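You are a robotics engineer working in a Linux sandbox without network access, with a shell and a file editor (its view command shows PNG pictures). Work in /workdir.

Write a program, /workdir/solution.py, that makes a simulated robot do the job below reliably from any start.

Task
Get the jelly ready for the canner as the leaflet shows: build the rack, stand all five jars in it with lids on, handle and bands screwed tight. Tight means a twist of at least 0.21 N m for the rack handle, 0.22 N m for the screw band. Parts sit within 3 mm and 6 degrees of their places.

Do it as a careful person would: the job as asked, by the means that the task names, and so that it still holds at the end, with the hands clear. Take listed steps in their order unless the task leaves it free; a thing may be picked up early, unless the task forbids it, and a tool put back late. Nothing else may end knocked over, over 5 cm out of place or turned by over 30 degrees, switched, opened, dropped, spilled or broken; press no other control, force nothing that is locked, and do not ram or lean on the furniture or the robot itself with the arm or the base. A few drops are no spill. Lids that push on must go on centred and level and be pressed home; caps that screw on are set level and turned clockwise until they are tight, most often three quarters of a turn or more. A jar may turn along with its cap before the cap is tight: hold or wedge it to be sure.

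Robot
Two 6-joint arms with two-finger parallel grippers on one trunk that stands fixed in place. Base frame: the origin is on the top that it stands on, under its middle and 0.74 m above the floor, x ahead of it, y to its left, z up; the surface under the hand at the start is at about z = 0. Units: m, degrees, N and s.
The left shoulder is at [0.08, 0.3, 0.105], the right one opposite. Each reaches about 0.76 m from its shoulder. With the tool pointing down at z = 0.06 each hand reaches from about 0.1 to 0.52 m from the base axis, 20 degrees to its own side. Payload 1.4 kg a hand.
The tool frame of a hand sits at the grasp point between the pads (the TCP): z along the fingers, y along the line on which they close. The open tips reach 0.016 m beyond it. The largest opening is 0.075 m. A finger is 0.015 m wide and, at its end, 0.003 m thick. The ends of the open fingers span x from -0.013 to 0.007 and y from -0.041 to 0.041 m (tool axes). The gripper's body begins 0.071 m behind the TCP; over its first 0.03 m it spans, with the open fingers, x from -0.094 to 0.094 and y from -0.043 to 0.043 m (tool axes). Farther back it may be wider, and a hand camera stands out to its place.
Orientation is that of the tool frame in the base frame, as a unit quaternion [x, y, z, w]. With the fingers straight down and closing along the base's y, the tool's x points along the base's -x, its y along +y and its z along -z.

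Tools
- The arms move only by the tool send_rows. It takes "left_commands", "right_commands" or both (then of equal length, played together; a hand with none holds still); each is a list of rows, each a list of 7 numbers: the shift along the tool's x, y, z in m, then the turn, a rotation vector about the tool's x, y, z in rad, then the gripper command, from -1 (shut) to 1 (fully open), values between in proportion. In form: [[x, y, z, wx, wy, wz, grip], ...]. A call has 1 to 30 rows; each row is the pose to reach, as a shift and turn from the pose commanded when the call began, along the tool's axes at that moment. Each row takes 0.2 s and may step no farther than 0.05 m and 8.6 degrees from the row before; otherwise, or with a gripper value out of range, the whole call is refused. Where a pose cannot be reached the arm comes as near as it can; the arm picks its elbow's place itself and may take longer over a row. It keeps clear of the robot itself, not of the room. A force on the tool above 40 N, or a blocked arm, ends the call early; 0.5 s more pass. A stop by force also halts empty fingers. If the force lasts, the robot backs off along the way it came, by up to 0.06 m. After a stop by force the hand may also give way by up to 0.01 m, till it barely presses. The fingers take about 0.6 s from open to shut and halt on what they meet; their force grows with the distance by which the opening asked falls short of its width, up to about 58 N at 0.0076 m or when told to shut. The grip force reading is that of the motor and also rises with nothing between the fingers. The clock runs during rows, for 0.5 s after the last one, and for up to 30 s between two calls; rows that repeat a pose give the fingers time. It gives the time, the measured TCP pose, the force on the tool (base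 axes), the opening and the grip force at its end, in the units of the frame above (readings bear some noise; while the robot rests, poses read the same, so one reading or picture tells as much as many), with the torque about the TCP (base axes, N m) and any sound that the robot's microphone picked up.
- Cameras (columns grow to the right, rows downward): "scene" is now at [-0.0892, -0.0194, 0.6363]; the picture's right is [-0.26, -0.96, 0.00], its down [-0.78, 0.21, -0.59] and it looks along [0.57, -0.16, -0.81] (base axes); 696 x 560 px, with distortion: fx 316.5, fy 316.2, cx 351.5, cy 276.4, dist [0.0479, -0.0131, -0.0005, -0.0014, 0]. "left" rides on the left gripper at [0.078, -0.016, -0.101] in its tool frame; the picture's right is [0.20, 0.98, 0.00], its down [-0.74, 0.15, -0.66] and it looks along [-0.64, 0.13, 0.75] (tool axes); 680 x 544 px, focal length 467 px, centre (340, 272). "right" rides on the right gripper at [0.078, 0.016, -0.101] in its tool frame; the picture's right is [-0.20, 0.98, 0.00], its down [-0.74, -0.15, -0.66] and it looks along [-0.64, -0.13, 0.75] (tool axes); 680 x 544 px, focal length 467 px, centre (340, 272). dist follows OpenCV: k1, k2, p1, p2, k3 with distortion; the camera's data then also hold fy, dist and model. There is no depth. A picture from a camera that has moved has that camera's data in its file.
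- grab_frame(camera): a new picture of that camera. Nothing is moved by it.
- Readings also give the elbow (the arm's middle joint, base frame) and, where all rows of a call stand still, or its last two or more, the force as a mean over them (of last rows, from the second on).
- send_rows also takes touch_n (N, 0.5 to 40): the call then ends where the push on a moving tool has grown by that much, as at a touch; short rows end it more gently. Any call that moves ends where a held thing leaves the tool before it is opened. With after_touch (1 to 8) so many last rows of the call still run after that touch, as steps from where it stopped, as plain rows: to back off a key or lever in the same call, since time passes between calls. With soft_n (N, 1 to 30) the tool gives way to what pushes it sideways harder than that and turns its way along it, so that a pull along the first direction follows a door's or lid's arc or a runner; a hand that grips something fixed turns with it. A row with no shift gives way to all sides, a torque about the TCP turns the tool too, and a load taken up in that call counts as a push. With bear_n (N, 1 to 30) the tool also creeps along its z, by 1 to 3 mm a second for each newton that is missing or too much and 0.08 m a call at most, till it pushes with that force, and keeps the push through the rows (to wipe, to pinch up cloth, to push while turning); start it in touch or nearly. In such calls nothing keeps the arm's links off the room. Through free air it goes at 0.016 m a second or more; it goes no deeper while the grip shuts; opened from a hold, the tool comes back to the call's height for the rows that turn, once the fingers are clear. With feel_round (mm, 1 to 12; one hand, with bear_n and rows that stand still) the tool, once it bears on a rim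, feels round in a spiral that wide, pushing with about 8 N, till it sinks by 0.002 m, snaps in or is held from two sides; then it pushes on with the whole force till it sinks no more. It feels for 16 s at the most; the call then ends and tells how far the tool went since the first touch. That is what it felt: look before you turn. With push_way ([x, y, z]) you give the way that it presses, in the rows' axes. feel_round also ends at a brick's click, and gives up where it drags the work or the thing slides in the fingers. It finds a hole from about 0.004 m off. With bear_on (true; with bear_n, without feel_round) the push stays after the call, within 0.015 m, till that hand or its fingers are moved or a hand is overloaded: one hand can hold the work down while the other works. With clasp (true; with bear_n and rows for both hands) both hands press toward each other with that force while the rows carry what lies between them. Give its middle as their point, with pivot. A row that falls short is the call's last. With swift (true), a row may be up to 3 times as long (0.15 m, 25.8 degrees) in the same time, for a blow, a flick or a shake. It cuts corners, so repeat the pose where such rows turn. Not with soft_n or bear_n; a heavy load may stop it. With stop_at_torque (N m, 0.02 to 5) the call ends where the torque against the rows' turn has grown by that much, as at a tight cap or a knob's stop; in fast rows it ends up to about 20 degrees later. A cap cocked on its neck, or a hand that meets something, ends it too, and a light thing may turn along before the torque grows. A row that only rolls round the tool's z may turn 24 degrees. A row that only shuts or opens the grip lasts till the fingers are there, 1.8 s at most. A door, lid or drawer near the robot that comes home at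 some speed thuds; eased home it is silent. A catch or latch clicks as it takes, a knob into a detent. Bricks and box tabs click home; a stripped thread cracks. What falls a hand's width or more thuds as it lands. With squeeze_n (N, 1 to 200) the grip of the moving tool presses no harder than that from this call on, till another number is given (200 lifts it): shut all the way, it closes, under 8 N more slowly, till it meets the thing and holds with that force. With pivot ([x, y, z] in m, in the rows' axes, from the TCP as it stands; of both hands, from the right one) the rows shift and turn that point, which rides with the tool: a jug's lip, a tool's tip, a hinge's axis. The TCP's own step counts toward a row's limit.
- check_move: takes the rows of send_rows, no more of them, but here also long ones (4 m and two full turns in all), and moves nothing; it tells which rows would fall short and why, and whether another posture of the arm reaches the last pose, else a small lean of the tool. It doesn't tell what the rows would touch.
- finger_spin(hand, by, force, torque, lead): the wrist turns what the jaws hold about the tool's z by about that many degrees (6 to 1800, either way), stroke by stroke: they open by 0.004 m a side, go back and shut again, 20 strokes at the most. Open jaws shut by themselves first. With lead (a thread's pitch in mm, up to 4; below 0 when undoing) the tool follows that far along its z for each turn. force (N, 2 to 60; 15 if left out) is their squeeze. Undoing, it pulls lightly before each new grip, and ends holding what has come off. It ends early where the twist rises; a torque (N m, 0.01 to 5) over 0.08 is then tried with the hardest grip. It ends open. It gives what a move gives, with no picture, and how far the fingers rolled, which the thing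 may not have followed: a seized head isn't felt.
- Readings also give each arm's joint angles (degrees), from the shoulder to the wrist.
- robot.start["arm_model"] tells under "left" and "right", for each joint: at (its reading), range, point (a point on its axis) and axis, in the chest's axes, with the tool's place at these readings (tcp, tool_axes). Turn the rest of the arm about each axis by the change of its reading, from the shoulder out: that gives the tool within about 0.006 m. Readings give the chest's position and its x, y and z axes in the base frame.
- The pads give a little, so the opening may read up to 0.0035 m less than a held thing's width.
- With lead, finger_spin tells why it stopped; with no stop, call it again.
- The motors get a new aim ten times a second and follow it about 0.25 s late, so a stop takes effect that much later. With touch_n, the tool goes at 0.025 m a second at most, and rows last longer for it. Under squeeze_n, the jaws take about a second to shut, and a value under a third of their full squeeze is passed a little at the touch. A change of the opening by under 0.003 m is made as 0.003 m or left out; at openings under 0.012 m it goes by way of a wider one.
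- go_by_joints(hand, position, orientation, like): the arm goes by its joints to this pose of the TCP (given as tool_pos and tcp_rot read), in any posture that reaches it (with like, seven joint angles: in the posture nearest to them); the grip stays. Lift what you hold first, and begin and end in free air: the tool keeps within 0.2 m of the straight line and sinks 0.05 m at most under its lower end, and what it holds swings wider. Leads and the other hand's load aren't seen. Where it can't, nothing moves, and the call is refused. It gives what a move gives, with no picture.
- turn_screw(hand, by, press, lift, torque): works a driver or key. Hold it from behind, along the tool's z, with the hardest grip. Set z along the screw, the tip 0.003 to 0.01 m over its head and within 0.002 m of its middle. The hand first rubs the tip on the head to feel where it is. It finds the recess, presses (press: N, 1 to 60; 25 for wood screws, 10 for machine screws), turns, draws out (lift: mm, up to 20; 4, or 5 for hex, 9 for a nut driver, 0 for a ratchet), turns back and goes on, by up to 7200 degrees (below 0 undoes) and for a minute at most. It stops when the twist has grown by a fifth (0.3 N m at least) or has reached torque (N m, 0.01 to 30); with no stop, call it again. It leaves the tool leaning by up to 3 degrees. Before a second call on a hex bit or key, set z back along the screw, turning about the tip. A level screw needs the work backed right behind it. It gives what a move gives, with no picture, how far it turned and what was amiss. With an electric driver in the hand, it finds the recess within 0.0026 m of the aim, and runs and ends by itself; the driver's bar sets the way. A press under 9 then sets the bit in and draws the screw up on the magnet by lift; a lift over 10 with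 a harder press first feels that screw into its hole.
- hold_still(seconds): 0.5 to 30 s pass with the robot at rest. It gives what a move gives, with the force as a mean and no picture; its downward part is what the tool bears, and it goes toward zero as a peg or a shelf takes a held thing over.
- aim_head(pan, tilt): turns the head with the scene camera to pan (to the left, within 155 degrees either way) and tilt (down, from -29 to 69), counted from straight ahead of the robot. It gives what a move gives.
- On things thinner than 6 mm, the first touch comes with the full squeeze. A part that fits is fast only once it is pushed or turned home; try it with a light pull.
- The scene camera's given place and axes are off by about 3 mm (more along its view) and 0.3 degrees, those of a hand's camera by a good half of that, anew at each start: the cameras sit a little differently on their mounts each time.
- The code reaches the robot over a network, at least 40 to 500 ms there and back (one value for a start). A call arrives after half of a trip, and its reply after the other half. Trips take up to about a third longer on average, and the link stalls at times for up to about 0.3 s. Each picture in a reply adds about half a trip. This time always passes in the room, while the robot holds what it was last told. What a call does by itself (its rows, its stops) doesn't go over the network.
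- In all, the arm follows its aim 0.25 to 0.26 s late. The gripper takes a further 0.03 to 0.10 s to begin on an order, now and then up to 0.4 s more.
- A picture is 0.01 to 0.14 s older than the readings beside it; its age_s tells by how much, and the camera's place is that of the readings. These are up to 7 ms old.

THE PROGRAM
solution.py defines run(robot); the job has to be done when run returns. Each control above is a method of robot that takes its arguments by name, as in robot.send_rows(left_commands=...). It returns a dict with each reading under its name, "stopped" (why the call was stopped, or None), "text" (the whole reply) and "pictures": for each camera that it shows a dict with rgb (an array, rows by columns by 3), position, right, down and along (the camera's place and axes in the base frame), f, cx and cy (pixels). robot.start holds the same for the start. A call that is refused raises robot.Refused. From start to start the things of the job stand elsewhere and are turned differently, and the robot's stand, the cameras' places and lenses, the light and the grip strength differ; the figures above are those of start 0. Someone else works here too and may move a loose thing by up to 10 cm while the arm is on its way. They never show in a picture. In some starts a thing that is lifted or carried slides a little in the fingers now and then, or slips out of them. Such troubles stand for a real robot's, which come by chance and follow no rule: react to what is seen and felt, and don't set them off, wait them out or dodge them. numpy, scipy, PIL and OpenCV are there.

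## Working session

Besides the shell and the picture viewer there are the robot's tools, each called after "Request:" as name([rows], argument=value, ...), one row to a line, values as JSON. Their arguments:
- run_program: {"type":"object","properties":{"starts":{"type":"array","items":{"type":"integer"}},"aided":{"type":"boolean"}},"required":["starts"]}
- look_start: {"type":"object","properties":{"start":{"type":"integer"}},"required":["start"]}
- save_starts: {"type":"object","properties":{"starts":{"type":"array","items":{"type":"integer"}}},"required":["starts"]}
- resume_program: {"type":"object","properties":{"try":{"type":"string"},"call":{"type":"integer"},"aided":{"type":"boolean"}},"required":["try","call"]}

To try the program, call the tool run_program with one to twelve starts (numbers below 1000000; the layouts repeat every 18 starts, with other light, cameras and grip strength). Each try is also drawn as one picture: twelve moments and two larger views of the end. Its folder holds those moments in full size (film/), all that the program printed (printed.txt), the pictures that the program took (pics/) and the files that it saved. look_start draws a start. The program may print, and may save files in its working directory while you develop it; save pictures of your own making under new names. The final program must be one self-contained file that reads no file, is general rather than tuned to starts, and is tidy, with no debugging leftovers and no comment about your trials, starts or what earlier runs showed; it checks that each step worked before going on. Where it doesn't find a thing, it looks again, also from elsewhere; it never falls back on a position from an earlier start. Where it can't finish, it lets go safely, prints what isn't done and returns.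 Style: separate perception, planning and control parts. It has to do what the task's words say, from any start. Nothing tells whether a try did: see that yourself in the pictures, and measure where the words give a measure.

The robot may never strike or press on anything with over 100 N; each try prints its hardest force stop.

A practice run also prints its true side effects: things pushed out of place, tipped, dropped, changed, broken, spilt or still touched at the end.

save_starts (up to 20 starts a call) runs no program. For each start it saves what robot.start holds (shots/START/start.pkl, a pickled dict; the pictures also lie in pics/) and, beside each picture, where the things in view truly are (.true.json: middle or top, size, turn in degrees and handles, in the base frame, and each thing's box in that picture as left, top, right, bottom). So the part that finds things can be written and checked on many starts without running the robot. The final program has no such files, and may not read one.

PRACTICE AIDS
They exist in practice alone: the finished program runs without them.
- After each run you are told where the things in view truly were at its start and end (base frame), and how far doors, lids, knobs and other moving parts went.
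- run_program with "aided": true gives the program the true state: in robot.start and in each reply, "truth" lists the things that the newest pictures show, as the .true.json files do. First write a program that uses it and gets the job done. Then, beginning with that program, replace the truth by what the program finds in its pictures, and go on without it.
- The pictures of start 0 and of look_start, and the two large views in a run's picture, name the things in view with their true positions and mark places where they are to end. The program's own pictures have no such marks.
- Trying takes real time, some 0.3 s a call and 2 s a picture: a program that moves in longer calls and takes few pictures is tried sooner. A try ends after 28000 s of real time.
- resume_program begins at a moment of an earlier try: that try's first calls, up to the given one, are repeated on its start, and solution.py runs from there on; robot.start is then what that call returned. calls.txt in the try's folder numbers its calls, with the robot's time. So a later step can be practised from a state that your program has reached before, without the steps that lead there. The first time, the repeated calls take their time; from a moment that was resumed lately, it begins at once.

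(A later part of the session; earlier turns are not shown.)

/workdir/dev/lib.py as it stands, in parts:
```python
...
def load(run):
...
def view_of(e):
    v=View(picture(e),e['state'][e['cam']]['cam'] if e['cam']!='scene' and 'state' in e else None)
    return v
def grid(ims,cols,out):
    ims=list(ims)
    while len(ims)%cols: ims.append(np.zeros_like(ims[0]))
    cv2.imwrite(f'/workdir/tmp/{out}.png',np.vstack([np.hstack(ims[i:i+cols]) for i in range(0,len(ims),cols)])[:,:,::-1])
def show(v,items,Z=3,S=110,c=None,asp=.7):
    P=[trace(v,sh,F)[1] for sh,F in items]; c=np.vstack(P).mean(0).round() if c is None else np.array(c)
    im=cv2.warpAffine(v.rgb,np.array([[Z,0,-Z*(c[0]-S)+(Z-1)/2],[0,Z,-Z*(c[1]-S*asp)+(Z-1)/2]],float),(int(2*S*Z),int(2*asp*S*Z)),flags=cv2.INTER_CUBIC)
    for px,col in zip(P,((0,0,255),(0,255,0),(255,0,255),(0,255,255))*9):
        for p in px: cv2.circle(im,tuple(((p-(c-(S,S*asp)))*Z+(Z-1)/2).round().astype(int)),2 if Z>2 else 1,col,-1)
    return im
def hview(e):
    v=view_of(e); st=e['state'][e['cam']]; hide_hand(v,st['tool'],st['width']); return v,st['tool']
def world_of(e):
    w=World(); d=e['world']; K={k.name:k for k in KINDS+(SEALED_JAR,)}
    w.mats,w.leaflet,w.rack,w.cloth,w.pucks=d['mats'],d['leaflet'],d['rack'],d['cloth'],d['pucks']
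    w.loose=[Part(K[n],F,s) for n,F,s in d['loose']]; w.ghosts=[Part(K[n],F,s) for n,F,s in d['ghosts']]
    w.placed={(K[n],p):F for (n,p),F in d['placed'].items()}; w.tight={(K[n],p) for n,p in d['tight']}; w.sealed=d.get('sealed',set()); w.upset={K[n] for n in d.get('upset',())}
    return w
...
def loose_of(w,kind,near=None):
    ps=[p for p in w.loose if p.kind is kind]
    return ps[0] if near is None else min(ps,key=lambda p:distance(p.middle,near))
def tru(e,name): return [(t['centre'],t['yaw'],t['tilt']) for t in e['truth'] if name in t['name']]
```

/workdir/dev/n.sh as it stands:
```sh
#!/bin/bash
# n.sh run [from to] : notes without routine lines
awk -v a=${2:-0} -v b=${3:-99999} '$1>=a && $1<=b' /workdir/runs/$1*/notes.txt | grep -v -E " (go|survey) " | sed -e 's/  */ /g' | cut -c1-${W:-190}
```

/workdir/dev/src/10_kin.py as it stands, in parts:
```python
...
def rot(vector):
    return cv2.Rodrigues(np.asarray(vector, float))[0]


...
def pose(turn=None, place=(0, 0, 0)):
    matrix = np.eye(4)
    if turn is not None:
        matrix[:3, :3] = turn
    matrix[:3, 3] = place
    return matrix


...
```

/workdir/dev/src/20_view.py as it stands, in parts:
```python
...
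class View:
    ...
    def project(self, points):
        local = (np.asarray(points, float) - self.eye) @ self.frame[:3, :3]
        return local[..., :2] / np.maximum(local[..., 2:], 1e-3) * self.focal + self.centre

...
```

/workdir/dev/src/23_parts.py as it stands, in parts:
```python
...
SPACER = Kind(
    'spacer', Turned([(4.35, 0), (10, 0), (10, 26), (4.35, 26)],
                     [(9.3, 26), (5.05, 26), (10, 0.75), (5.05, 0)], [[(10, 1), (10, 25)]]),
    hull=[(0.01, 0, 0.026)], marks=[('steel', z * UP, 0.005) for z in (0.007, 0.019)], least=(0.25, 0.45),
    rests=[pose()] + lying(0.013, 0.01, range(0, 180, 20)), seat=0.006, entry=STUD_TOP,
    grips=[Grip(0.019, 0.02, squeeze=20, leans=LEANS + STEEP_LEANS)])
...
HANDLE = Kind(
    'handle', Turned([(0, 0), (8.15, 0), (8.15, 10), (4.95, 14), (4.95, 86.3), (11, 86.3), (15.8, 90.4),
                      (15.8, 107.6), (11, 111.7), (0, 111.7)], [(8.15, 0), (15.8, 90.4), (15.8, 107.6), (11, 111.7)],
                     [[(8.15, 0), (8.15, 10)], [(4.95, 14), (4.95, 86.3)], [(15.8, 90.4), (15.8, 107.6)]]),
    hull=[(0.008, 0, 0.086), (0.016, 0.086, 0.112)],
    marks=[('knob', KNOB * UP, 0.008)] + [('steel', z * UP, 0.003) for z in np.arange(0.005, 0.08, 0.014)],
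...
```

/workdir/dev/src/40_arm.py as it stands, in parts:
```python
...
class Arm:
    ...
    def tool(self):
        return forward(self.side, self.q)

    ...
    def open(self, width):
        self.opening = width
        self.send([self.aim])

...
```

View /workdir/tmp/o.png

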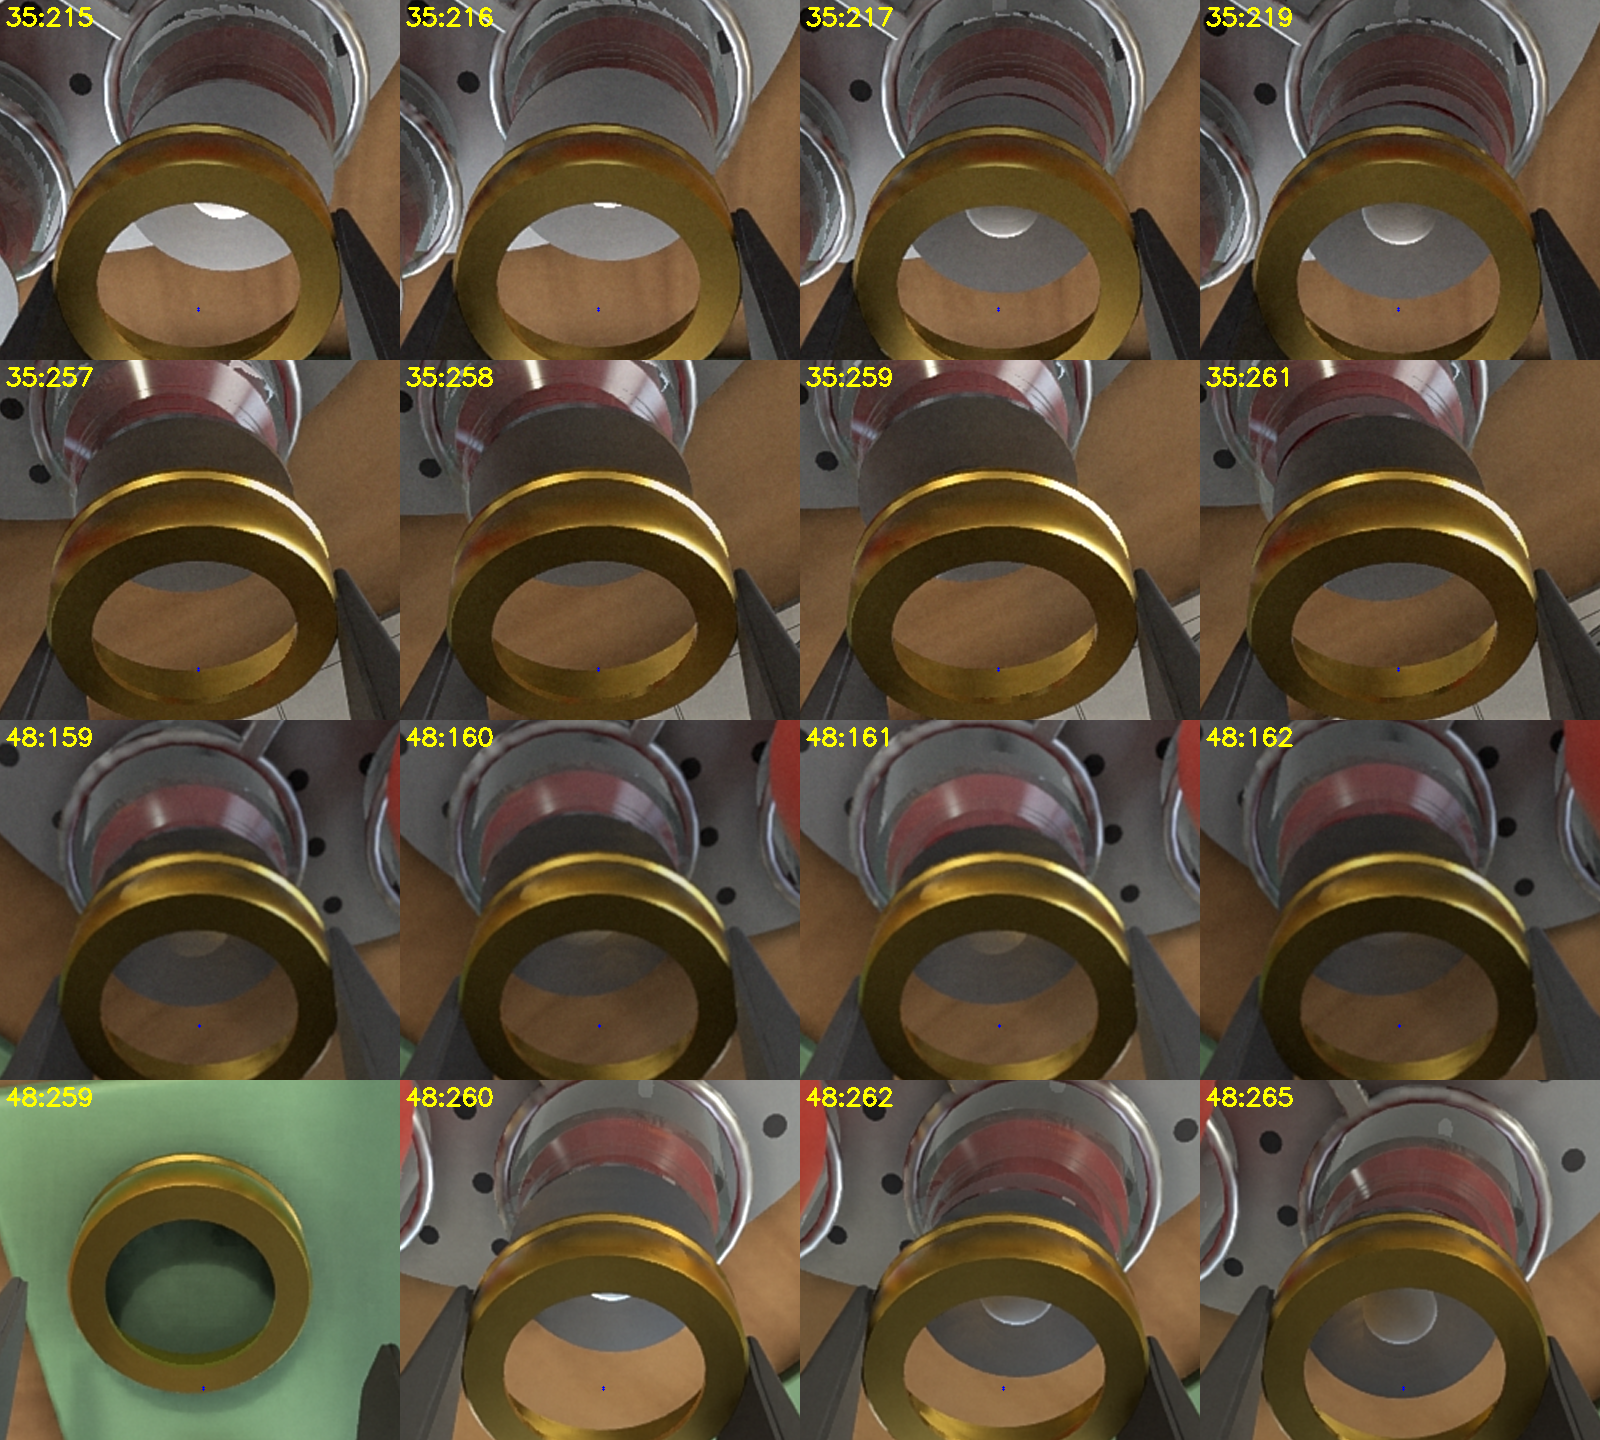

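```bash
cd /workdir; W=170 dev/n.sh 039_start21 60 260; grep survey runs/039_start21/notes.txt | cut -c1-260 | head -8; python3 - <<'E'
exec(open('/workdir/dev/lib.py').read())
log,P=load('039_start21')
for n in (1,16,17,18,19,20,41,48): print(n,P[n]['cam'],tru(P[n],'spacer'))
print([ (t['name'],t['size'],t['foot_top_z']) for t in P[1]['truth']])
E
```

```text
 75 #37 p15 calibrated errors=[0.55 0.70 0.79 1.78 0.12 0.52 1.35 0.64 0.51 0.53 1.40 0.39 0.68 0.79] moved=[2.9 -3.7] T[pla +0,+1 z0 y-97 t0]
 80 #41 p18 HOP spacer left grip0 lean10 from (318,446,8.0 t0) to 0 (369,189,6.0 t0) cost 3.5 q[ 31 9 25 -40 -7 -48]
 86 #43 p19 locate spacer fit=0.36 (313,453,18.5 t90) moved=(-5.4 7.5 10.5|0.6 90.1 -0.6) T[spa +72,-413 z-4 y7 t90]
 86 #43 p19 SETBACK the spacer is not where it was take:2010 < install:2351 < attempt:2498
 98 #49 p22 SETBACK no spacer is within reach install:2347 < attempt:2498
 110 #53 p24 plate n=53 moved=(1.2 1.5 0.2|0.1 -0.1 0.0)
 122 #58 p27 SETBACK no spacer is within reach install:2347 < attempt:2498
 132 #63 p30 SETBACK no spacer is within reach install:2347 < attempt:2498
 144 #67 p32 plate n=53 moved=(-0.1 0.2 0.5|0.1 -0.1 0.0)
 181 #84 p40 HOP spacer left grip0 lean-0 from (333,459,8.0 t0) to 0 (370,191,6.0 t0) cost 7.7 q[ 28 21 10 -31 0 18]
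 189 #86 p41 locate spacer fit=0.29 (328,463,7.9 t0) moved=(-4.7 4.7 -0.1|-0.0 0.2 0.0) T[spa +70,-423 z-4 y7 t90]
 189 #86 p41 SETBACK the spacer is not where it was take:2010 < install:2351 < attempt:2498
 218 #101 p47 HOP spacer left grip0 lean-10 from (330,282,0.0 t0) to 0 (370,191,6.0 t0) cost 0.8 q[ -3 23 13 -25 1 -3]
 226 #103 p48 locate spacer fit=0.38 (354,266,10.5 t90) moved=(24.0 -16.6 10.5|-88.7 -14.9 -0.7) T[spa +46,-238 z-4 y7 t90]
 226 #103 p48 SETBACK the spacer is not where it was take:2010 < install:2351 < attempt:2498
 242 #109 p50 plate n=54 moved=(0.0 -0.4 0.2|0.0 -0.1 -0.0)
   16 #5 p1 survey j(397,471) j(397,560) j(490,467) j(503,565) j(469,380) b(162,-198) b(153,4) b(117,-79) b(169,369) h(483,-234) d(401,-126) l(320,470) l(395,380) l(321,558) l(392,34) l(246,559)
   75 #38 p16 survey j(397,471) j(397,560) j(490,467) j(503,565) j(469,380) b(162,-198) b(153,4) b(117,-79) b(169,369) b(46,470) h(483,-234) d(401,-126) l(320,470) l(395,380) l(321,558) l(392,34) l(246,559)
   80 #40 p17 survey j(397,471) j(397,560) j(490,467) j(503,565) j(469,380) b(162,-198) b(153,4) b(117,-79) b(169,369) b(46,470) h(483,-234) d(401,-126) l(320,470) l(395,380) l(321,558) l(392,34) l(246,559) s(318,446)
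   93 #47 p21 survey j(397,471) j(397,560) j(490,467) j(469,380) j(503,565) b(162,-198) b(153,4) b(117,-79) b(169,369) b(46,470) h(483,-234) d(401,-126) l(320,470) l(395,380) l(321,558) l(392,34) l(246,559)
   98 #49 p22 survey j(397,471) j(397,560) j(490,467) j(469,380) j(503,565) b(162,-198) b(153,4) b(117,-79) b(169,369) b(46,470) h(483,-234) d(401,-126) l(320,470) l(395,380) l(321,558) l(392,34) l(246,559) s_(440,661)
  118 #56 p26 survey j(397,471) j(397,560) j(490,467) j(469,380) j(503,565) b(162,-198) b(153,4) b(117,-79) b(169,369) b(46,470) h(483,-234) d(401,-126) l(320,470) l(395,380) l(321,558) l(392,34) l(246,559)
  122 #58 p27 survey j(397,471) j(397,560) j(490,467) j(469,380) j(503,565) b(162,-198) b(153,4) b(117,-79) b(169,369) b(46,470) h(483,-234) d(401,-126) l(320,470) l(395,380) l(321,558) l(392,34) l(246,559) s_(251,535)
  127 #61 p29 survey j(397,471) j(397,560) j(490,467) j(469,380) j(503,565) b(162,-198) b(153,4) b(117,-79) b(169,369) b(46,470) h(483,-234) d(401,-126) l(320,470) l(395,380) l(321,558) l(392,34) l(246,559)
1 scene [([0.398, 0.04, 0.009], 7.0, 90)]
16 scene [([0.398, 0.04, 0.009], 7.0, 90)]
17 left [([0.398, 0.04, 0.009], 7.0, 90)]
18 scene [([0.398, 0.04, 0.009], 7.0, 90)]
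19 left [([0.398, 0.04, 0.009], 7.0, 90)]
20 scene [([0.398, 0.04, 0.009], 7.0, 90)]
41 left [([0.398, 0.04, 0.009], 7.0, 90)]
48 left [([0.398, 0.04, 0.009], 7.0, 90)]
[('canning rack plate', [0.208, 0.208, 0.053], [0.0, 0.053]), ('rack spacer', [0.02, 0.02, 0.026], [-0.004, 0.022]), ('jar divider', [0.188, 0.183, 0.014], [0.008, 0.022]), ('small jelly jar', [0.052, 0.052, 0.062], [0.008, 0.07]), ('flat jar lid', [0.044, 0.044, 0.004], [0.017, 0.021]), ('small jelly jar', [0.052, 0.052, 0.062], [0.008, 0.07]), ('flat jar lid', [0.044, 0.044, 0.004], [0.017, 0.021]), ('small jelly jar', [0.052, 0.052, 0.062], [0.008, 0.07]), ('flat jar lid', [0.044, 0.044, 0.004], [0.017, 0.021]), ('small jelly jar', [0.052, 0.052, 0.062], [0.008, 0.07]), ('flat jar lid', [0.044, 0.044, 0.004], [0.017, 0.021]), ('small jelly jar', [0.052, 0.052, 0.062], [0.008, 0.07]), ('flat jar lid', [0.044, 0.044, 0.004], [0.017, 0.021]), ('rack handle', [0.032, 0.032, 0.112], [0.008, 0.12]), ('screw band', [0.05, 0.05, 0.014], [0.0, 0.014]), ('screw band', [0.05, 0.05, 0.014], [0.0, 0.014])]
```

```bash
cd /workdir; W=170 dev/n.sh 039_start27 330 640
```

```text
 333 #173 p56 HOP handle right grip0 lean10 from (280,-0,0.0 t0) to 0 (306,-152,46.0 t0) cost 0.1 q[ 54 22 -8 -24 1 4]
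 342 #177 p57 locate handle fit=0.46 (283,-4,-0.5 t1) moved=(3.1 -3.4 -0.5|0.7 -0.0 0.0) T[han -8,+1 z0 y-151 t0]
 344 #179 p58 locate handle fit=0.43 (282,-3,3.2 t1) moved=(-0.8 0.6 3.6|0.9 -1.0 -0.1) T[han -6,+1 z0 y-151 t0]
 347 #181 p58 shut width=31.00 miss=(0.1 1.0 0.4|0.3 0.1 0.1) moved=(-0.0 0.2 -2.2|-0.1 0.2 -0.1)
 353 #185 p59 in hand handle fit=0.51 moved=(3.6 0.4 0.6|-0.4 1.0 0.1)
 353 #185 p59 in hand handle fit=0.52 moved=(6.4 1.2 -9.4|-1.5 9.5 0.4)
 353 #185 p59 plate n=17 moved=(-1.2 2.1 2.0|-0.0 0.1 0.4)
 353 #185 p59 aim miss=(7.8 6.5 -0.0|4.7 -10.3 0.5)
 355 #187 p60 in hand handle fit=0.46 moved=(-1.2 0.0 4.1|-0.2 -3.1 0.1)
 355 #187 p60 in hand handle fit=0.55 moved=(-6.8 -1.0 7.2|1.3 -11.8 -0.3)
 355 #187 p60 rack fit=0.67 moved=(0.2 -0.4 1.0|0.1 0.2 0.2)
 355 #187 p60 aim miss=(-7.8 -4.4 0.0|-5.6 11.3 0.2)
 358 #189 p61 in hand handle fit=0.60 moved=(0.2 -0.1 -0.6|0.2 -0.1 -0.0)
 358 #189 p61 plate n=18 moved=(-0.2 -0.1 2.2|0.3 0.0 0.0)
 358 #189 p61 aim miss=(-0.7 -0.1 -0.0|0.2 0.2 -0.1)
 366 #194 p61 trim n=5 miss=[-0.45 0.09]
 369 #195 p61 lowered sunk=-0.46 off=[0.20 -0.57] T[han -4,+1 z52 y-167 t3]
 372 #198 p62 in hand handle fit=0.61 moved=(8.0 1.5 -0.9|-0.7 4.7 0.1)
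 372 #198 p62 plate n=22 moved=(-0.3 2.3 2.5|-0.3 0.3 -0.1)
 372 #198 p62 turned on foot=[-4.2 7.1 -0.2] T[han -2,+4 z52 y123 t3]
 378 #202 p63 in hand handle fit=0.61 moved=(-7.9 -1.4 0.8|0.7 -4.8 -0.1)
 378 #202 p63 rack fit=0.69 moved=(1.2 -2.1 1.7|0.1 0.2 0.0)
 378 #202 p63 aim miss=(-6.2 -5.9 0.0|-2.3 4.4 0.0)
 380 #204 p64 in hand handle fit=0.63 moved=(-0.1 -0.1 0.0|0.0 -0.0 -0.0)
 380 #204 p64 plate n=18 moved=(-0.6 0.2 2.4|0.2 0.0 0.1)
 380 #204 p64 aim miss=(-0.9 0.5 -0.0|0.1 0.2 0.0)
 383 #206 p64 trim n=2 miss=[-0.32 0.07]
 387 #207 p64 lowered sunk=-0.13 off=[0.66 0.39] T[han -3,+0 z52 y-169 t3]
 390 #210 p65 in hand handle fit=0.65 moved=(7.5 1.3 -0.7|-0.6 4.4 0.1)
 390 #210 p65 plate n=21 moved=(-0.9 2.6 2.3|-0.2 0.3 -0.1)
 390 #210 p65 turned on foot=[-2.6 6.2 -0.3] T[han -1,+2 z52 y121 t3]
 396 #214 p66 in hand handle fit=0.60 moved=(-7.5 -1.3 0.8|0.5 -4.4 -0.1)
 396 #214 p66 rack fit=0.67 moved=(1.2 -2.5 1.8|0.1 0.1 -0.0)
 396 #214 p66 aim miss=(-6.3 -6.2 0.0|-2.1 4.2 -0.2)
 398 #216 p67 in hand handle fit=0.59 moved=(0.0 -0.1 0.0|0.0 0.0 -0.0)
 398 #216 p67 in hand handle fit=0.59 moved=(0.0 -0.1 0.0|0.0 0.0 -0.0)
 398 #216 p67 plate n=18 moved=(-0.7 -0.5 2.3|0.5 -0.1 0.2)
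 398 #216 p67 aim miss=(-0.1 -1.0 0.0|0.1 0.1 0.1)
 409 #223 p67 trim n=7 miss=[-0.42 0.44]
 412 #224 p67 lowered sunk=-0.49 off=[1.13 -0.63] T[han -2,-0 z52 y-165 t3]
 416 #227 p68 in hand handle fit=0.62 moved=(7.1 1.4 -0.6|-0.7 4.3 0.1)
 416 #227 p68 plate n=23 moved=(-0.1 2.4 2.2|-0.2 0.3 -0.2)
 416 #227 p68 turned on foot=[-4.5 5.6 -0.3] T[han -1,+3 z52 y125 t3]
 422 #231 p69 in hand handle fit=0.60 moved=(-7.1 -1.3 0.5|0.6 -4.3 -0.1)
 422 #231 p69 rack fit=0.67 moved=(1.1 -0.9 1.9|-0.3 0.3 -0.6)
 422 #231 p69 aim miss=(-6.4 -4.1 -0.0|-2.2 4.3 -0.7)
 423 #233 p70 in hand handle fit=0.60 moved=(0.0 -0.1 0.0|0.1 0.0 -0.0)
 423 #233 p70 in hand handle fit=0.60 moved=(0.0 -0.1 0.0|0.1 0.0 -0.0)
 423 #233 p70 plate n=17 moved=(-0.9 -1.0 2.9|-0.0 0.1 0.5)
 423 #233 p70 aim miss=(-1.1 -1.8 0.0|-0.0 0.4 0.5)
 427 #235 p70 trim n=2 miss=[-0.29 0.05]
 430 #236 p70 lowered sunk=-0.06 off=[-0.13 -0.21] T[han -5,+1 z52 y-167 t3]
 434 #239 p71 in hand handle fit=0.63 moved=(6.6 1.3 -0.4|-0.6 4.0 0.1)
 434 #239 p71 plate n=21 moved=(-0.3 1.6 2.4|-0.1 0.2 0.2)
 434 #239 p71 turned on foot=[-2.7 7.7 -0.4] T[han -2,+4 z52 y122 t3]
 444 #245 p72 in hand handle fit=0.63 moved=(-2.2 0.1 0.2|-0.2 -1.3 0.0)
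 449 #247 p72 set down (221,-30,3.9 t0) T[han -4,+4 z0 y-140 t1]
 463 #254 p73 HOP handle right grip0 lean15 from (220,-30,0.0 t0) to 0 (304,-148,46.0 t0) cost 0.2 q[ 59 5 14 -34 0 -1]
 473 #257 p74 locate handle fit=0.57 (222,-30,2.1 t0) moved=(2.2 -0.2 2.1|0.2 -0.1 -0.0) T[han -5,+5 z0 y-140 t0]
 474 #259 p75 locate handle fit=0.56 (222,-29,2.7 t0) moved=(0.1 1.2 0.6|0.4 -0.2 -0.0) T[han -5,+4 z0 y-140 t0]
 478 #261 p75 shut width=31.00 miss=(-0.9 0.6 -0.7|-0.2 0.1 -0.0) moved=(0.4 -0.4 -0.4|-0.1 0.0 -0.0)
 483 #265 p76 in hand handle fit=0.61 moved=(1.0 -0.1 -0.4|0.1 0.3 -0.0)
 483 #265 p76 rack fit=0.75 moved=(0.8 -1.1 1.5|0.2 0.2 0.2)
 483 #265 p76 aim miss=(1.3 1.4 0.0|0.5 0.1 -0.0)
 490 #269 p76 trim n=4 miss=[-0.47 -0.04]
 493 #270 p76 lowered sunk=2.61 off=[-0.57 0.02] T[han -2,+1 z51 y-168 t0]
 496 #273 p77 in hand handle fit=0.64 moved=(-0.6 1.1 0.5|-0.6 -0.4 0.2)
 496 #273 p77 plate n=20 moved=(-1.2 1.4 2.7|0.1 -0.0 -0.1)
 496 #273 p77 turned on foot=[0.3 0.0 -4.0] T[han -2,+1 z51 y123 t0]
 500 #277 p78 plate n=16 moved=(0.2 -2.2 2.1|-0.2 -0.6 -0.1)
 500 #277 p78 racked fit=0.54 moved=(2.8 -1.6 2.8|0.0 0.3 -0.0)
 500 #277 p78 SEATED handle place=0 off=(-1.3 -3.0 2.7|0.3 0.0 -0.0) T[han -1,+1 z51 y123 t0] T[pla -1,+1 z0 y-80 t0]
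 500 #277 p78 TURNING right deg=140.00 q=[33.1 3.8 4.4 -14.7 -7.6 -49.6]
 506 #280 p79 racked fit=0.36 moved=(-1.5 2.1 0.7|0.0 -0.1 -0.0)
 506 #280 p79 SETBACK the handle doesn't show in its place reach_for:2394 < tighten_handle:2399 < attempt:2498
 517 #283 p79 TURNING right deg=140.00 q=[33.1 3.8 4.4 -14.7 -7.6 -49.6]
 527 #287 p80 racked fit=0.42 moved=(-0.7 4.6 2.6|-0.6 -0.0 0.0)
 529 #289 p81 racked fit=0.41 moved=(0.9 1.1 1.5|0.1 0.1 0.0)
 529 #289 p81 SETBACK the handle doesn't show in its place reach_for:2394 < tighten_handle:2399 < attempt:2498
 549 #297 p83 plate n=36 moved=(2.2 -0.3 -1.2|-0.1 -0.0 -0.4)
 549 #297 p83 TURNING right deg=140.00 q=[32.8 4.1 4.0 -14.6 -7.6 -49.5]
 552 #299 p84 racked fit=0.34 moved=(-1.8 5.0 3.1|0.1 0.3 -0.0)
 552 #299 p84 SETBACK the handle doesn't show in its place reach_for:2394 < tighten_handle:2399 < attempt:2498
 563 #302 p84 TURNING right deg=140.00 q=[32.8 4.1 4.0 -14.6 -7.6 -49.5]
 573 #306 p85 racked fit=0.36 moved=(7.5 -1.9 0.5|-0.1 -0.1 0.0)
 573 #306 p85 SETBACK the handle doesn't show in its place reach_for:2394 < tighten_handle:2399 < attempt:2498
 592 #313 p87 plate n=31 moved=(8.9 -5.4 -1.5|0.0 0.1 1.2)
 592 #313 p87 TURNING right deg=140.00 q=[31.0 5.2 2.8 -14.1 -8.0 -52.4]
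 595 #315 p88 racked fit=0.38 moved=(-1.9 4.3 2.1|-0.2 -0.2 -0.0)
 595 #315 p88 SETBACK the handle doesn't show in its place reach_for:2394 < tighten_handle:2399 < attempt:2498
 606 #318 p88 TURNING right deg=140.00 q=[31.0 5.2 2.8 -14.1 -8.0 -52.4]
 617 #322 p89 racked fit=0.36 moved=(4.1 3.2 2.6|0.0 0.1 0.0)
 617 #322 p89 SETBACK the handle doesn't show in its place reach_for:2394 < tighten_handle:2399 < attempt:2498
 637 #329 p91 plate n=32 moved=(5.7 -4.3 -1.0|0.0 -0.0 0.4)
 637 #330 p92 HOP jar left grip0 lean-10 from (397,249,8.0 t0) to 1 (261,-134,6.0 t0) cost 1.3 q[-19 24 0 -19 -9 60]
```

```bash
cd /workdir; cat > tmp/x.py <<'E'
exec(open('/workdir/dev/lib.py').read())
ims=[]
log,P=load('039_start27')
for n in (57,58,59,61,62,76,79,80,88):
    e=P[n]; v,tool=hview(e); st=e['state'][e['cam']]; w=world_of(e)
    if st['cargo']: F=tool@st['cargo'][1]
    elif n<60: F=loose_of(w,HANDLE).frame
    else: F=w.rack@w.placed[HANDLE,0]
    im=show(v,[(HANDLE.shape,F)],Z=1.7,S=150,asp=1.0)
    cv2.putText(im,str(n),(5,25),0,.8,(255,255,0),2); ims.append(im)
grid(ims,3,'o')
log,P=load('039_start21')
v=view_of(P[1]); c=v.project(np.array([.398,.04,.009]))
im=show(v,[(SPACER.shape,pose(rot((0,np.pi/2,0)),(.385,.04,.01)))],Z=6,S=90,c=c); cv2.imwrite('tmp/o2.png',im[:,:,::-1])
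E
python3 tmp/x.py
```

```text
(no output)
```

View /workdir/tmp/o.png

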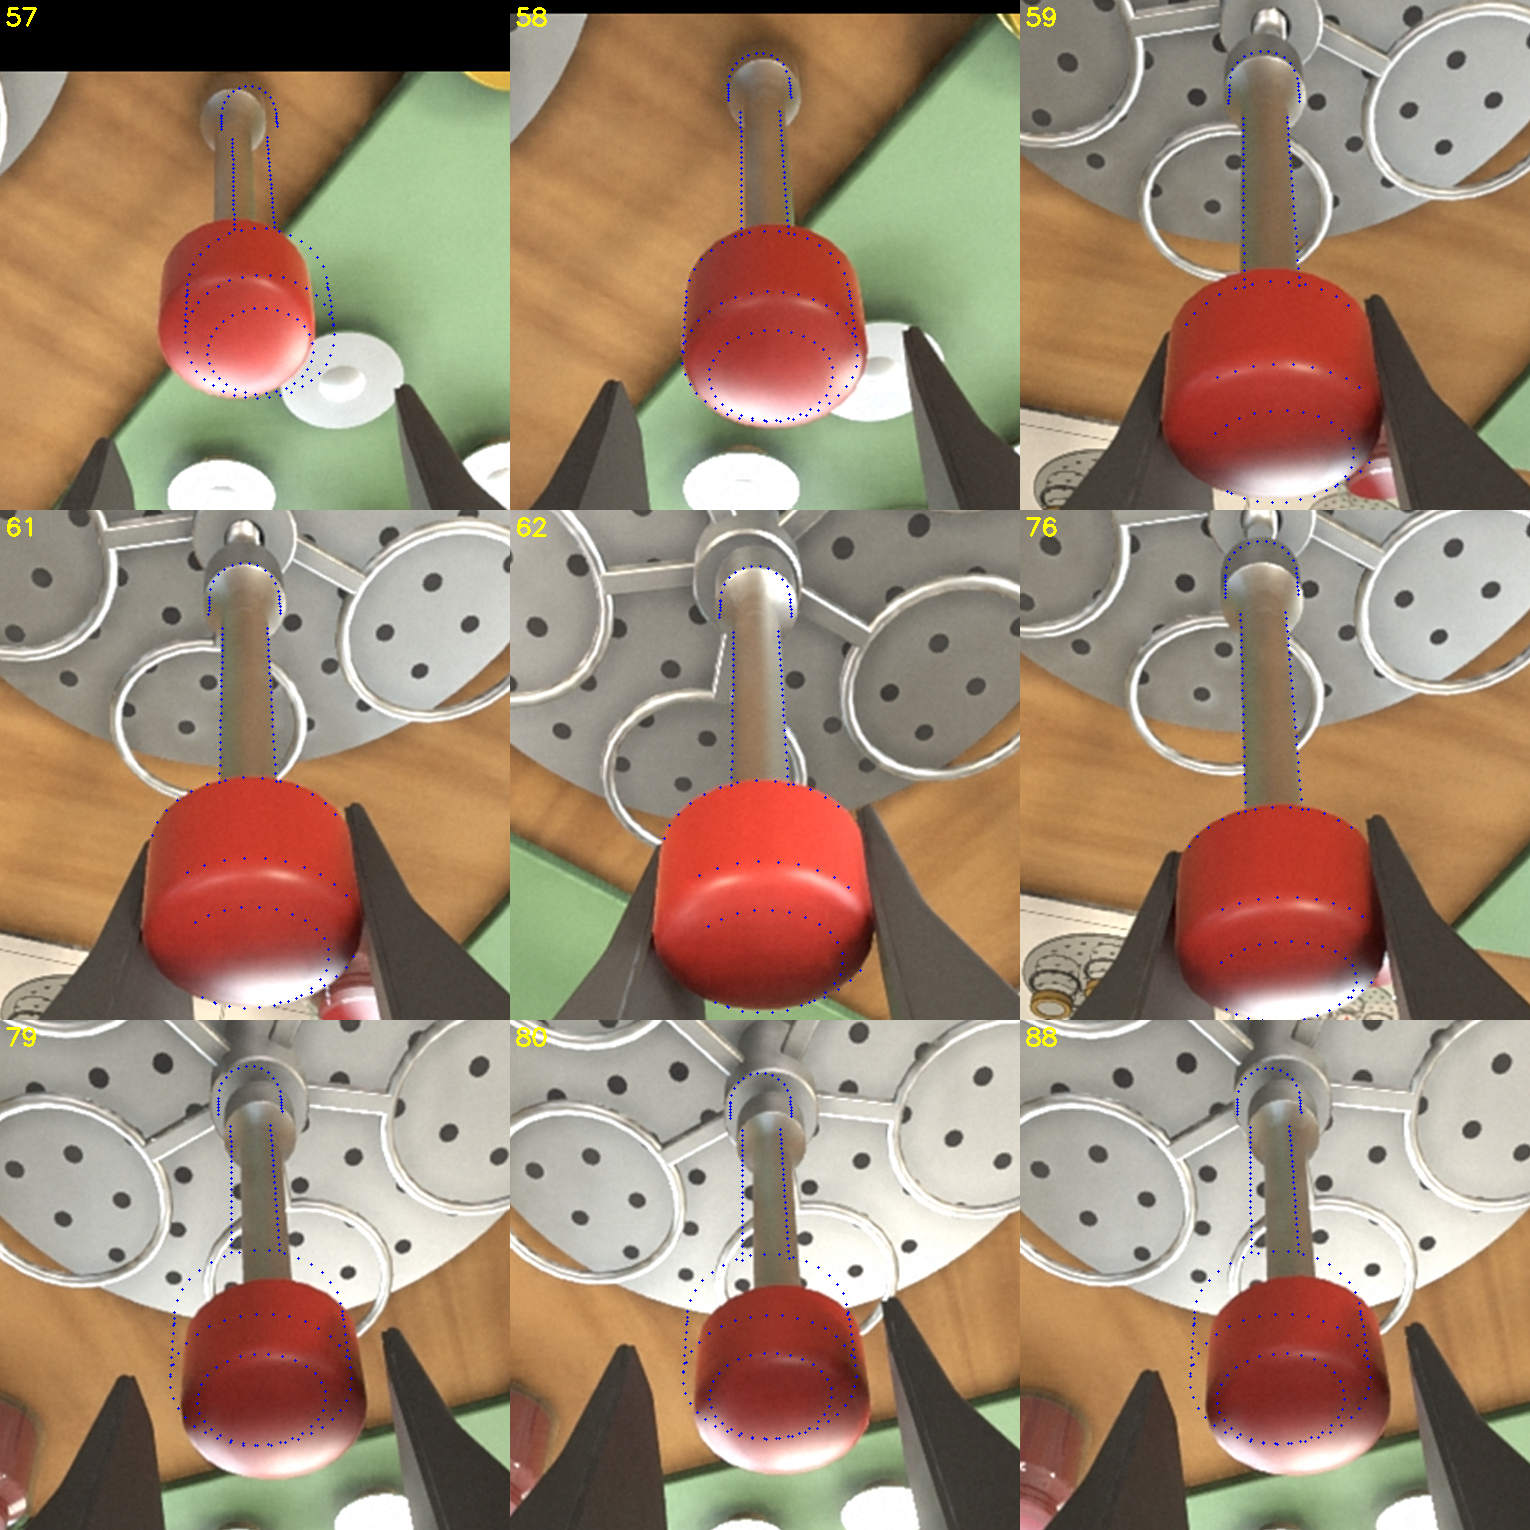

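View /workdir/tmp/o2.png

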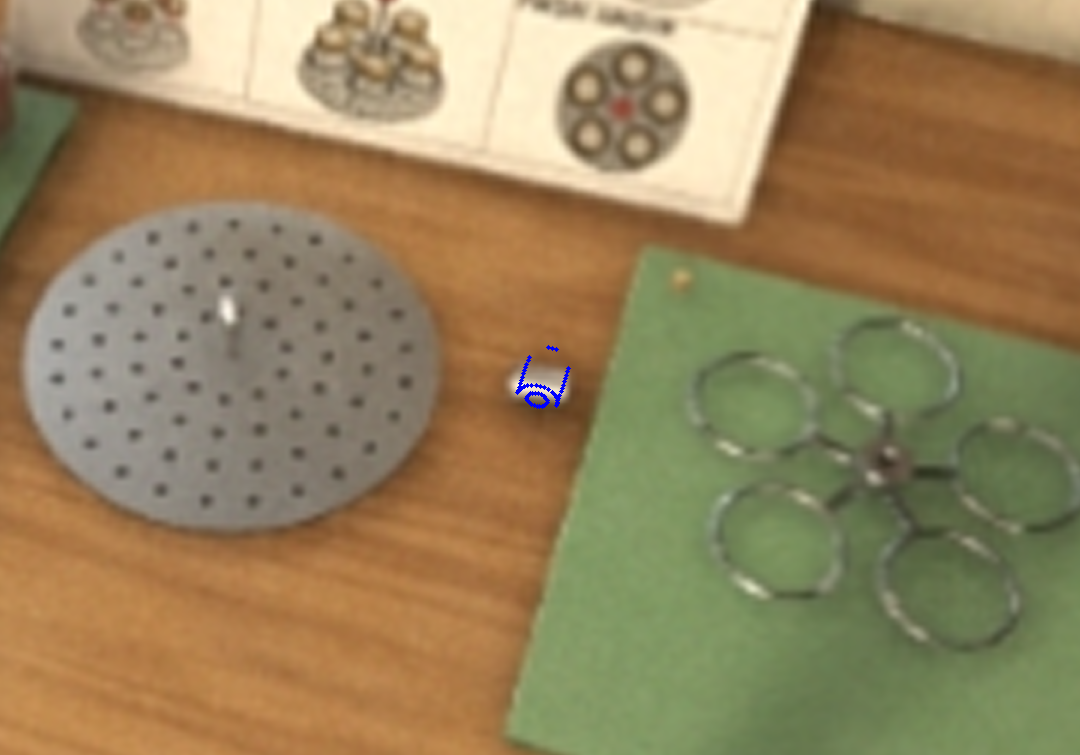

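```bash
cd /workdir; W=150 dev/n.sh 039_start48 1800 2060 | grep -v wring; grep wring runs/039_start48/notes.txt | sed -e 's/  */ /g' | cut -c1-170 | head -70 | tail -40
```

```text
 1803 #995 p194 racked fit=0.68 moved=(-0.7 -0.0 -0.9|0.1 0.1 -0.0)
 1803 #995 p194 RUN DOWN top=61.85 now=57.98 strokes=6
 1805 #996 p194 LIFT right lean=10 q=[46.4 40.8 -30.2 -20.6 1.1 6.2] (200,-120,80.0 t50)
 1825 #1002 p195 locate sealed jar fit=0.70 (366,23,6.8 t0) moved=(-0.0 0.2 0.8|0.0 0.0 0.0) T[jel +0,+3 z6 y143 t0]
 1829 #1004 p195 shut width=48.80 miss=(0.3 -0.2 -0.7|-0.1 -0.0 -0.2) moved=(0.1 -0.1 -0.4|0.0 -0.1 0.2)
 1840 #1008 p196 in hand sealed jar fit=0.65 moved=(-0.6 -0.1 -0.4|-0.0 -0.3 0.0)
 1854 #1012 p197 carried fit=0.66 moved=(3.4 -0.7 4.4|-0.0 -0.0 -0.0)
 1856 #1014 p198 carried fit=0.67 moved=(-0.6 -0.3 0.3|-0.0 -0.0 -0.0)
 1860 #1016 p198 shut width=50.50 miss=(-0.8 0.3 -1.0|0.3 0.3 0.1) moved=(-0.7 -0.8 0.6|-0.1 -0.1 -0.1)
 1918 #1067 p198 stopped stopped in row 1 (right hand): the held thing left the tool; the commanded pose is now the measured one force=[2.7 0.2 -0.1] 
 1920 #1069 p198 SETBACK the right arm was stopped: stopped in row 1 (right hand): the held thing left the tool; the commanded pose is now the measure
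 1945 #1078 p199 HOP sealed jar right grip0 lean52 from (215,-98,24.0 t88) to None (130,70,0.0 t0) cost 5.7 q[ 2 -3 54 -44 -36 78]
 1955 #1080 p200 locate sealed jar fit=0.42 (207,-104,25.5 t89) moved=(-7.8 -5.4 1.5|1.0 0.2 0.3) T[jel +3,+11 z-4 y141 t78]
 1955 #1080 p200 SETBACK the sealed jar is not where it was take:2010 < install:2351 < attempt:2498
 2012 #1106 p212 HOP sealed jar right grip0 lean45 from (213,-96,30.4 t89) to None (130,70,0.0 t0) cost 5.7 q[ -1 2 54 -43 -42 72]
 2030 #1110 p213 locate sealed jar fit=0.44 (205,-94,31.8 t88) moved=(-7.4 2.2 1.4|-0.9 -0.2 1.0) T[jel +4,+0 z-4 y141 t78]
 2034 #1112 p214 locate sealed jar fit=0.38 (205,-94,31.0 t87) moved=(0.0 -0.1 -0.8|-1.1 -0.3 0.3) T[jel +4,+0 z-4 y141 t78]
 2034 #1112 p214 SETBACK the sealed jar is not where it was take:2010 < install:2351 < attempt:2498
 2054 #1119 p216 rack fit=0.57 moved=(-1.0 1.6 1.8|-0.4 0.0 -0.7)
 1587 #879 p176 wring deg=3.00 felt=[0.05 0.07] idle=[0.03 -0.01] force=[-1.2 1.6 -2.3 -1.6 -3.9 0.4] w=[48.8 50.5] T[ban +40,-141 z57 y-133 t0] T[jel -3,-2 z57 y-92 t50]
 1588 #880 p176 wring deg=6.00 felt=[0.04 0.04] idle=[0.03 -0.01] force=[1.6 1.3 -2.9 -1.2 -2.7 -0.1] w=[48.8 50.5] T[ban +40,-141 z57 y-133 t0] T[jel -3,-2 z57 y-92 t50]
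 1589 #881 p176 wring deg=9.00 felt=[0.08 0.01] idle=[0.03 -0.01] force=[0.6 1.2 -3.9 -2.4 -2.6 0.0] w=[48.8 50.5] T[ban +40,-141 z57 y-133 t0] T[jel -3,-2 z57 y-92 t50]
 1590 #882 p176 wring deg=12.00 felt=[0.06 0.05] idle=[0.03 -0.01] force=[1.2 4.0 -3.8 -1.6 -4.2 0.9] w=[48.8 50.5] T[ban +40,-141 z57 y-133 t0] T[jel -3,-2 z57 y-93 t50]
 1591 #883 p176 wring deg=15.00 felt=[0.21 0.13] idle=[0.03 -0.01] force=[0.50 0.10 -1.90 -1.20 -1.10 0.40] w=[48.8 50.5] T[ban +40,-141 z57 y-133 t0] T[jel -2,-2 z57 y-9
 1592 #884 p176 wring deg=18.00 felt=[0.22 0.13] idle=[0.03 -0.01] force=[2.0 3.6 -1.7 -2.0 -3.5 0.8] w=[48.8 50.5] T[ban +40,-141 z57 y-133 t0] T[jel -2,-1 z58 y-93 t50]
 1593 #885 p176 wring deg=21.00 felt=[0.43 0.34] idle=[0.03 -0.01] force=[2.3 0.2 -1.4 -2.0 -2.3 -0.3] w=[48.8 50.5] T[ban +40,-141 z57 y-133 t0] T[jel -2,-2 z58 y-93 t50
 1594 #886 p176 wring deg=24.00 felt=[0.49 0.47] idle=[0.03 -0.01] force=[2.6 0.9 -3.1 -1.9 -2.1 0.9] w=[48.8 50.5] T[ban +40,-141 z57 y-133 t0] T[jel -2,-2 z58 y-93 t50]
 1861 #1017 p198 wring deg=3.00 felt=[0.04 0.04] idle=[-0.03 -0.03] force=[3.3 -2.9 0.2 -1.3 4.7 -0.4] w=[48.8 50.5] T[ban +43,+114 z57 y-133 t0] T[jel +3,+4 z52 y156 t50
 1862 #1018 p198 wring deg=6.00 felt=[0.07 0.00] idle=[-0.03 -0.03] force=[3.4 1.2 0.6 -2.2 2.6 -0.4] w=[48.8 50.5] T[ban +43,+114 z57 y-133 t0] T[jel +3,+3 z52 y156 t50]
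 1863 #1019 p198 wring deg=9.00 felt=[0.04 0.04] idle=[-0.03 -0.03] force=[1.1 -0.8 0.5 -2.1 3.5 -1.2] w=[48.8 50.5] T[ban +43,+114 z57 y-133 t0] T[jel +3,+3 z52 y156 t50
 1864 #1020 p198 wring deg=12.00 felt=[0.10 0.04] idle=[-0.03 -0.03] force=[2.1 -0.5 0.4 -1.2 3.2 -1.0] w=[48.8 50.5] T[ban +43,+114 z57 y-133 t0] T[jel +3,+3 z52 y156 t5
 1865 #1021 p198 wring deg=15.00 felt=[0.07 0.01] idle=[-0.03 -0.03] force=[-1.5 -0.8 -0.1 -1.6 2.5 -0.1] w=[48.8 50.5] T[ban +43,+114 z57 y-133 t0] T[jel +3,+3 z52 y156 
 1866 #1022 p198 wring deg=18.00 felt=[0.12 0.00] idle=[-0.03 -0.03] force=[-0.1 1.2 -0.2 -0.4 2.7 0.2] w=[48.8 50.5] T[ban +43,+114 z57 y-133 t0] T[jel +3,+3 z52 y156 t5
 1867 #1023 p198 wring deg=21.00 felt=[0.10 0.04] idle=[-0.03 -0.03] force=[0.70 -0.20 0.60 0.00 1.30 1.00] w=[48.8 50.5] T[ban +43,+114 z57 y-133 t0] T[jel +3,+4 z52 y15
 1868 #1024 p198 wring deg=24.00 felt=[0.08 0.02] idle=[-0.03 -0.03] force=[0.70 -0.20 0.00 -1.10 1.50 0.40] w=[48.8 50.5] T[ban +43,+114 z57 y-133 t0] T[jel +3,+4 z52 y1
 1869 #1025 p198 wring deg=27.00 felt=[0.08 0.03] idle=[-0.03 -0.03] force=[0.60 0.00 -0.60 -0.80 1.70 0.10] w=[48.8 50.5] T[ban +43,+114 z57 y-133 t0] T[jel +3,+3 z52 y1
 1870 #1026 p198 wring deg=30.00 felt=[0.12 0.01] idle=[-0.03 -0.03] force=[0.00 1.60 0.00 -0.50 1.80 -0.10] w=[48.8 50.5] T[ban +43,+114 z57 y-133 t0] T[jel +3,+3 z52 y1
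 1871 #1027 p198 wring deg=33.00 felt=[0.09 0.06] idle=[-0.03 -0.03] force=[2.3 0.5 0.8 -1.7 2.9 -0.1] w=[48.8 50.5] T[ban +43,+114 z57 y-133 t0] T[jel +3,+3 z52 y156 t50
 1878 #1032 p198 wring deg=3.00 felt=[0.02 0.06] idle=[0.05 0.00] force=[-2.5 -2.8 -0.5 -1.8 2.9 -0.4] w=[48.8 50.5] T[ban +39,+114 z57 y-133 t0] T[jel +0,+3 z53 y155 t49
 1879 #1033 p198 wring deg=6.00 felt=[0.02 0.05] idle=[0.05 0.00] force=[1.40 -0.50 1.20 -0.90 1.00 -0.20] w=[48.8 50.5] T[ban +39,+114 z57 y-133 t0] T[jel +0,+3 z53 y155
 1880 #1034 p198 wring deg=9.00 felt=[0.02 0.00] idle=[0.05 0.00] force=[-1.6 2.6 0.4 -0.7 0.9 0.2] w=[48.8 50.5] T[ban +39,+114 z57 y-133 t0] T[jel +0,+3 z52 y155 t50]
 1881 #1035 p198 wring deg=12.00 felt=[0.00 0.03] idle=[0.05 0.00] force=[4.1 -1.3 -0.3 -1.0 1.2 0.6] w=[48.8 50.5] T[ban +39,+114 z57 y-133 t0] T[jel +0,+3 z52 y155 t50]
 1882 #1036 p198 wring deg=15.00 felt=[0.04 0.05] idle=[0.05 0.00] force=[1.4 -0.3 0.7 -0.1 2.3 0.0] w=[48.8 50.5] T[ban +39,+114 z57 y-133 t0] T[jel +0,+2 z53 y155 t49]
 1883 #1037 p198 wring deg=18.00 felt=[0.02 0.04] idle=[0.05 0.00] force=[-1.10 0.80 0.00 -1.20 1.10 -0.10] w=[48.8 50.5] T[ban +39,+114 z57 y-133 t0] T[jel +0,+3 z52 y15
 1884 #1038 p198 wring deg=21.00 felt=[0.05 0.01] idle=[0.05 0.00] force=[2.3 -1.0 -0.1 -0.6 2.8 0.7] w=[48.8 50.5] T[ban +39,+114 z57 y-133 t0] T[jel +0,+3 z53 y155 t49]
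 1885 #1039 p198 wring deg=24.00 felt=[0.06 0.01] idle=[0.05 0.00] force=[-0.30 1.00 -0.30 -0.50 1.50 0.40] w=[48.8 50.5] T[ban +39,+114 z57 y-133 t0] T[jel +0,+3 z53 y15
 1886 #1040 p198 wring deg=27.00 felt=[0.05 0.06] idle=[0.05 0.00] force=[-0.70 -0.30 -0.70 -0.70 1.00 -0.30] w=[48.8 50.5] T[ban +39,+114 z57 y-133 t0] T[jel +0,+3 z52 y
 1887 #1041 p198 wring deg=30.00 felt=[0.04 0.00] idle=[0.05 0.00] force=[0.1 -0.9 0.8 -1.3 2.5 0.2] w=[48.8 50.5] T[ban +39,+114 z57 y-133 t0] T[jel +0,+3 z53 y155 t49]
 1888 #1042 p198 wring deg=33.00 felt=[0.00 0.00] idle=[0.05 0.00] force=[2.3 -1.4 0.7 -1.3 3.6 -0.2] w=[48.8 50.5] T[ban +39,+114 z57 y-133 t0] T[jel +0,+2 z53 y155 t49]
 1896 #1047 p198 wring deg=3.00 felt=[0.06 0.07] idle=[-0.02 -0.02] force=[3.5 -4.3 -0.1 -1.3 4.4 0.1] w=[48.1 50.5] T[ban +36,+114 z57 y-133 t0] T[jel -4,+3 z52 y155 t50
 1896 #1048 p198 wring deg=6.00 felt=[0.07 0.02] idle=[-0.02 -0.02] force=[1.1 -3.2 0.2 -2.0 2.6 0.1] w=[48.1 50.5] T[ban +36,+114 z57 y-133 t0] T[jel -4,+3 z51 y155 t50]
 1897 #1049 p198 wring deg=9.00 felt=[0.12 0.01] idle=[-0.02 -0.02] force=[3.7 -0.2 0.5 -1.2 1.5 1.1] w=[48.1 50.5] T[ban +36,+114 z57 y-133 t0] T[jel -4,+3 z51 y155 t50]
 1898 #1050 p198 wring deg=12.00 felt=[0.09 0.01] idle=[-0.02 -0.02] force=[0.80 0.10 0.60 -1.00 1.80 -0.50] w=[48.1 50.5] T[ban +36,+114 z57 y-133 t0] T[jel -4,+3 z52 y1
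 1899 #1051 p198 wring deg=15.00 felt=[0.02 0.01] idle=[-0.02 -0.02] force=[3.6 0.5 1.8 -0.6 1.0 0.5] w=[48.1 50.5] T[ban +36,+114 z57 y-133 t0] T[jel -4,+2 z52 y155 t49]
 1900 #1052 p198 wring deg=18.00 felt=[0.10 0.07] idle=[-0.02 -0.02] force=[-1.4 2.3 -0.1 -1.4 1.8 0.6] w=[48.1 50.5] T[ban +36,+114 z57 y-133 t0] T[jel -4,+2 z52 y155 t4
 1901 #1053 p198 wring deg=21.00 felt=[0.07 0.01] idle=[-0.02 -0.02] force=[2.0 2.1 1.8 -0.4 1.3 0.0] w=[48.1 50.5] T[ban +36,+114 z57 y-133 t0] T[jel -4,+3 z51 y155 t50]
 1902 #1054 p198 wring deg=24.00 felt=[0.22 0.09] idle=[-0.02 -0.02] force=[3.5 -4.8 -0.3 -1.2 4.0 -0.1] w=[48.1 50.5] T[ban +36,+114 z57 y-133 t0] T[jel -4,+2 z52 y155 t
 1903 #1055 p198 wring deg=27.00 felt=[0.21 0.11] idle=[-0.02 -0.02] force=[2.0 -0.6 0.3 -1.7 3.0 -0.2] w=[48.1 50.5] T[ban +36,+114 z57 y-133 t0] T[jel -4,+2 z52 y155 t4
 1904 #1056 p198 wring deg=30.00 felt=[0.30 0.17] idle=[-0.02 -0.02] force=[-1.90 0.50 0.10 -0.50 1.00 0.20] w=[48.1 50.5] T[ban +36,+114 z57 y-133 t0] T[jel -4,+3 z51 y1
```

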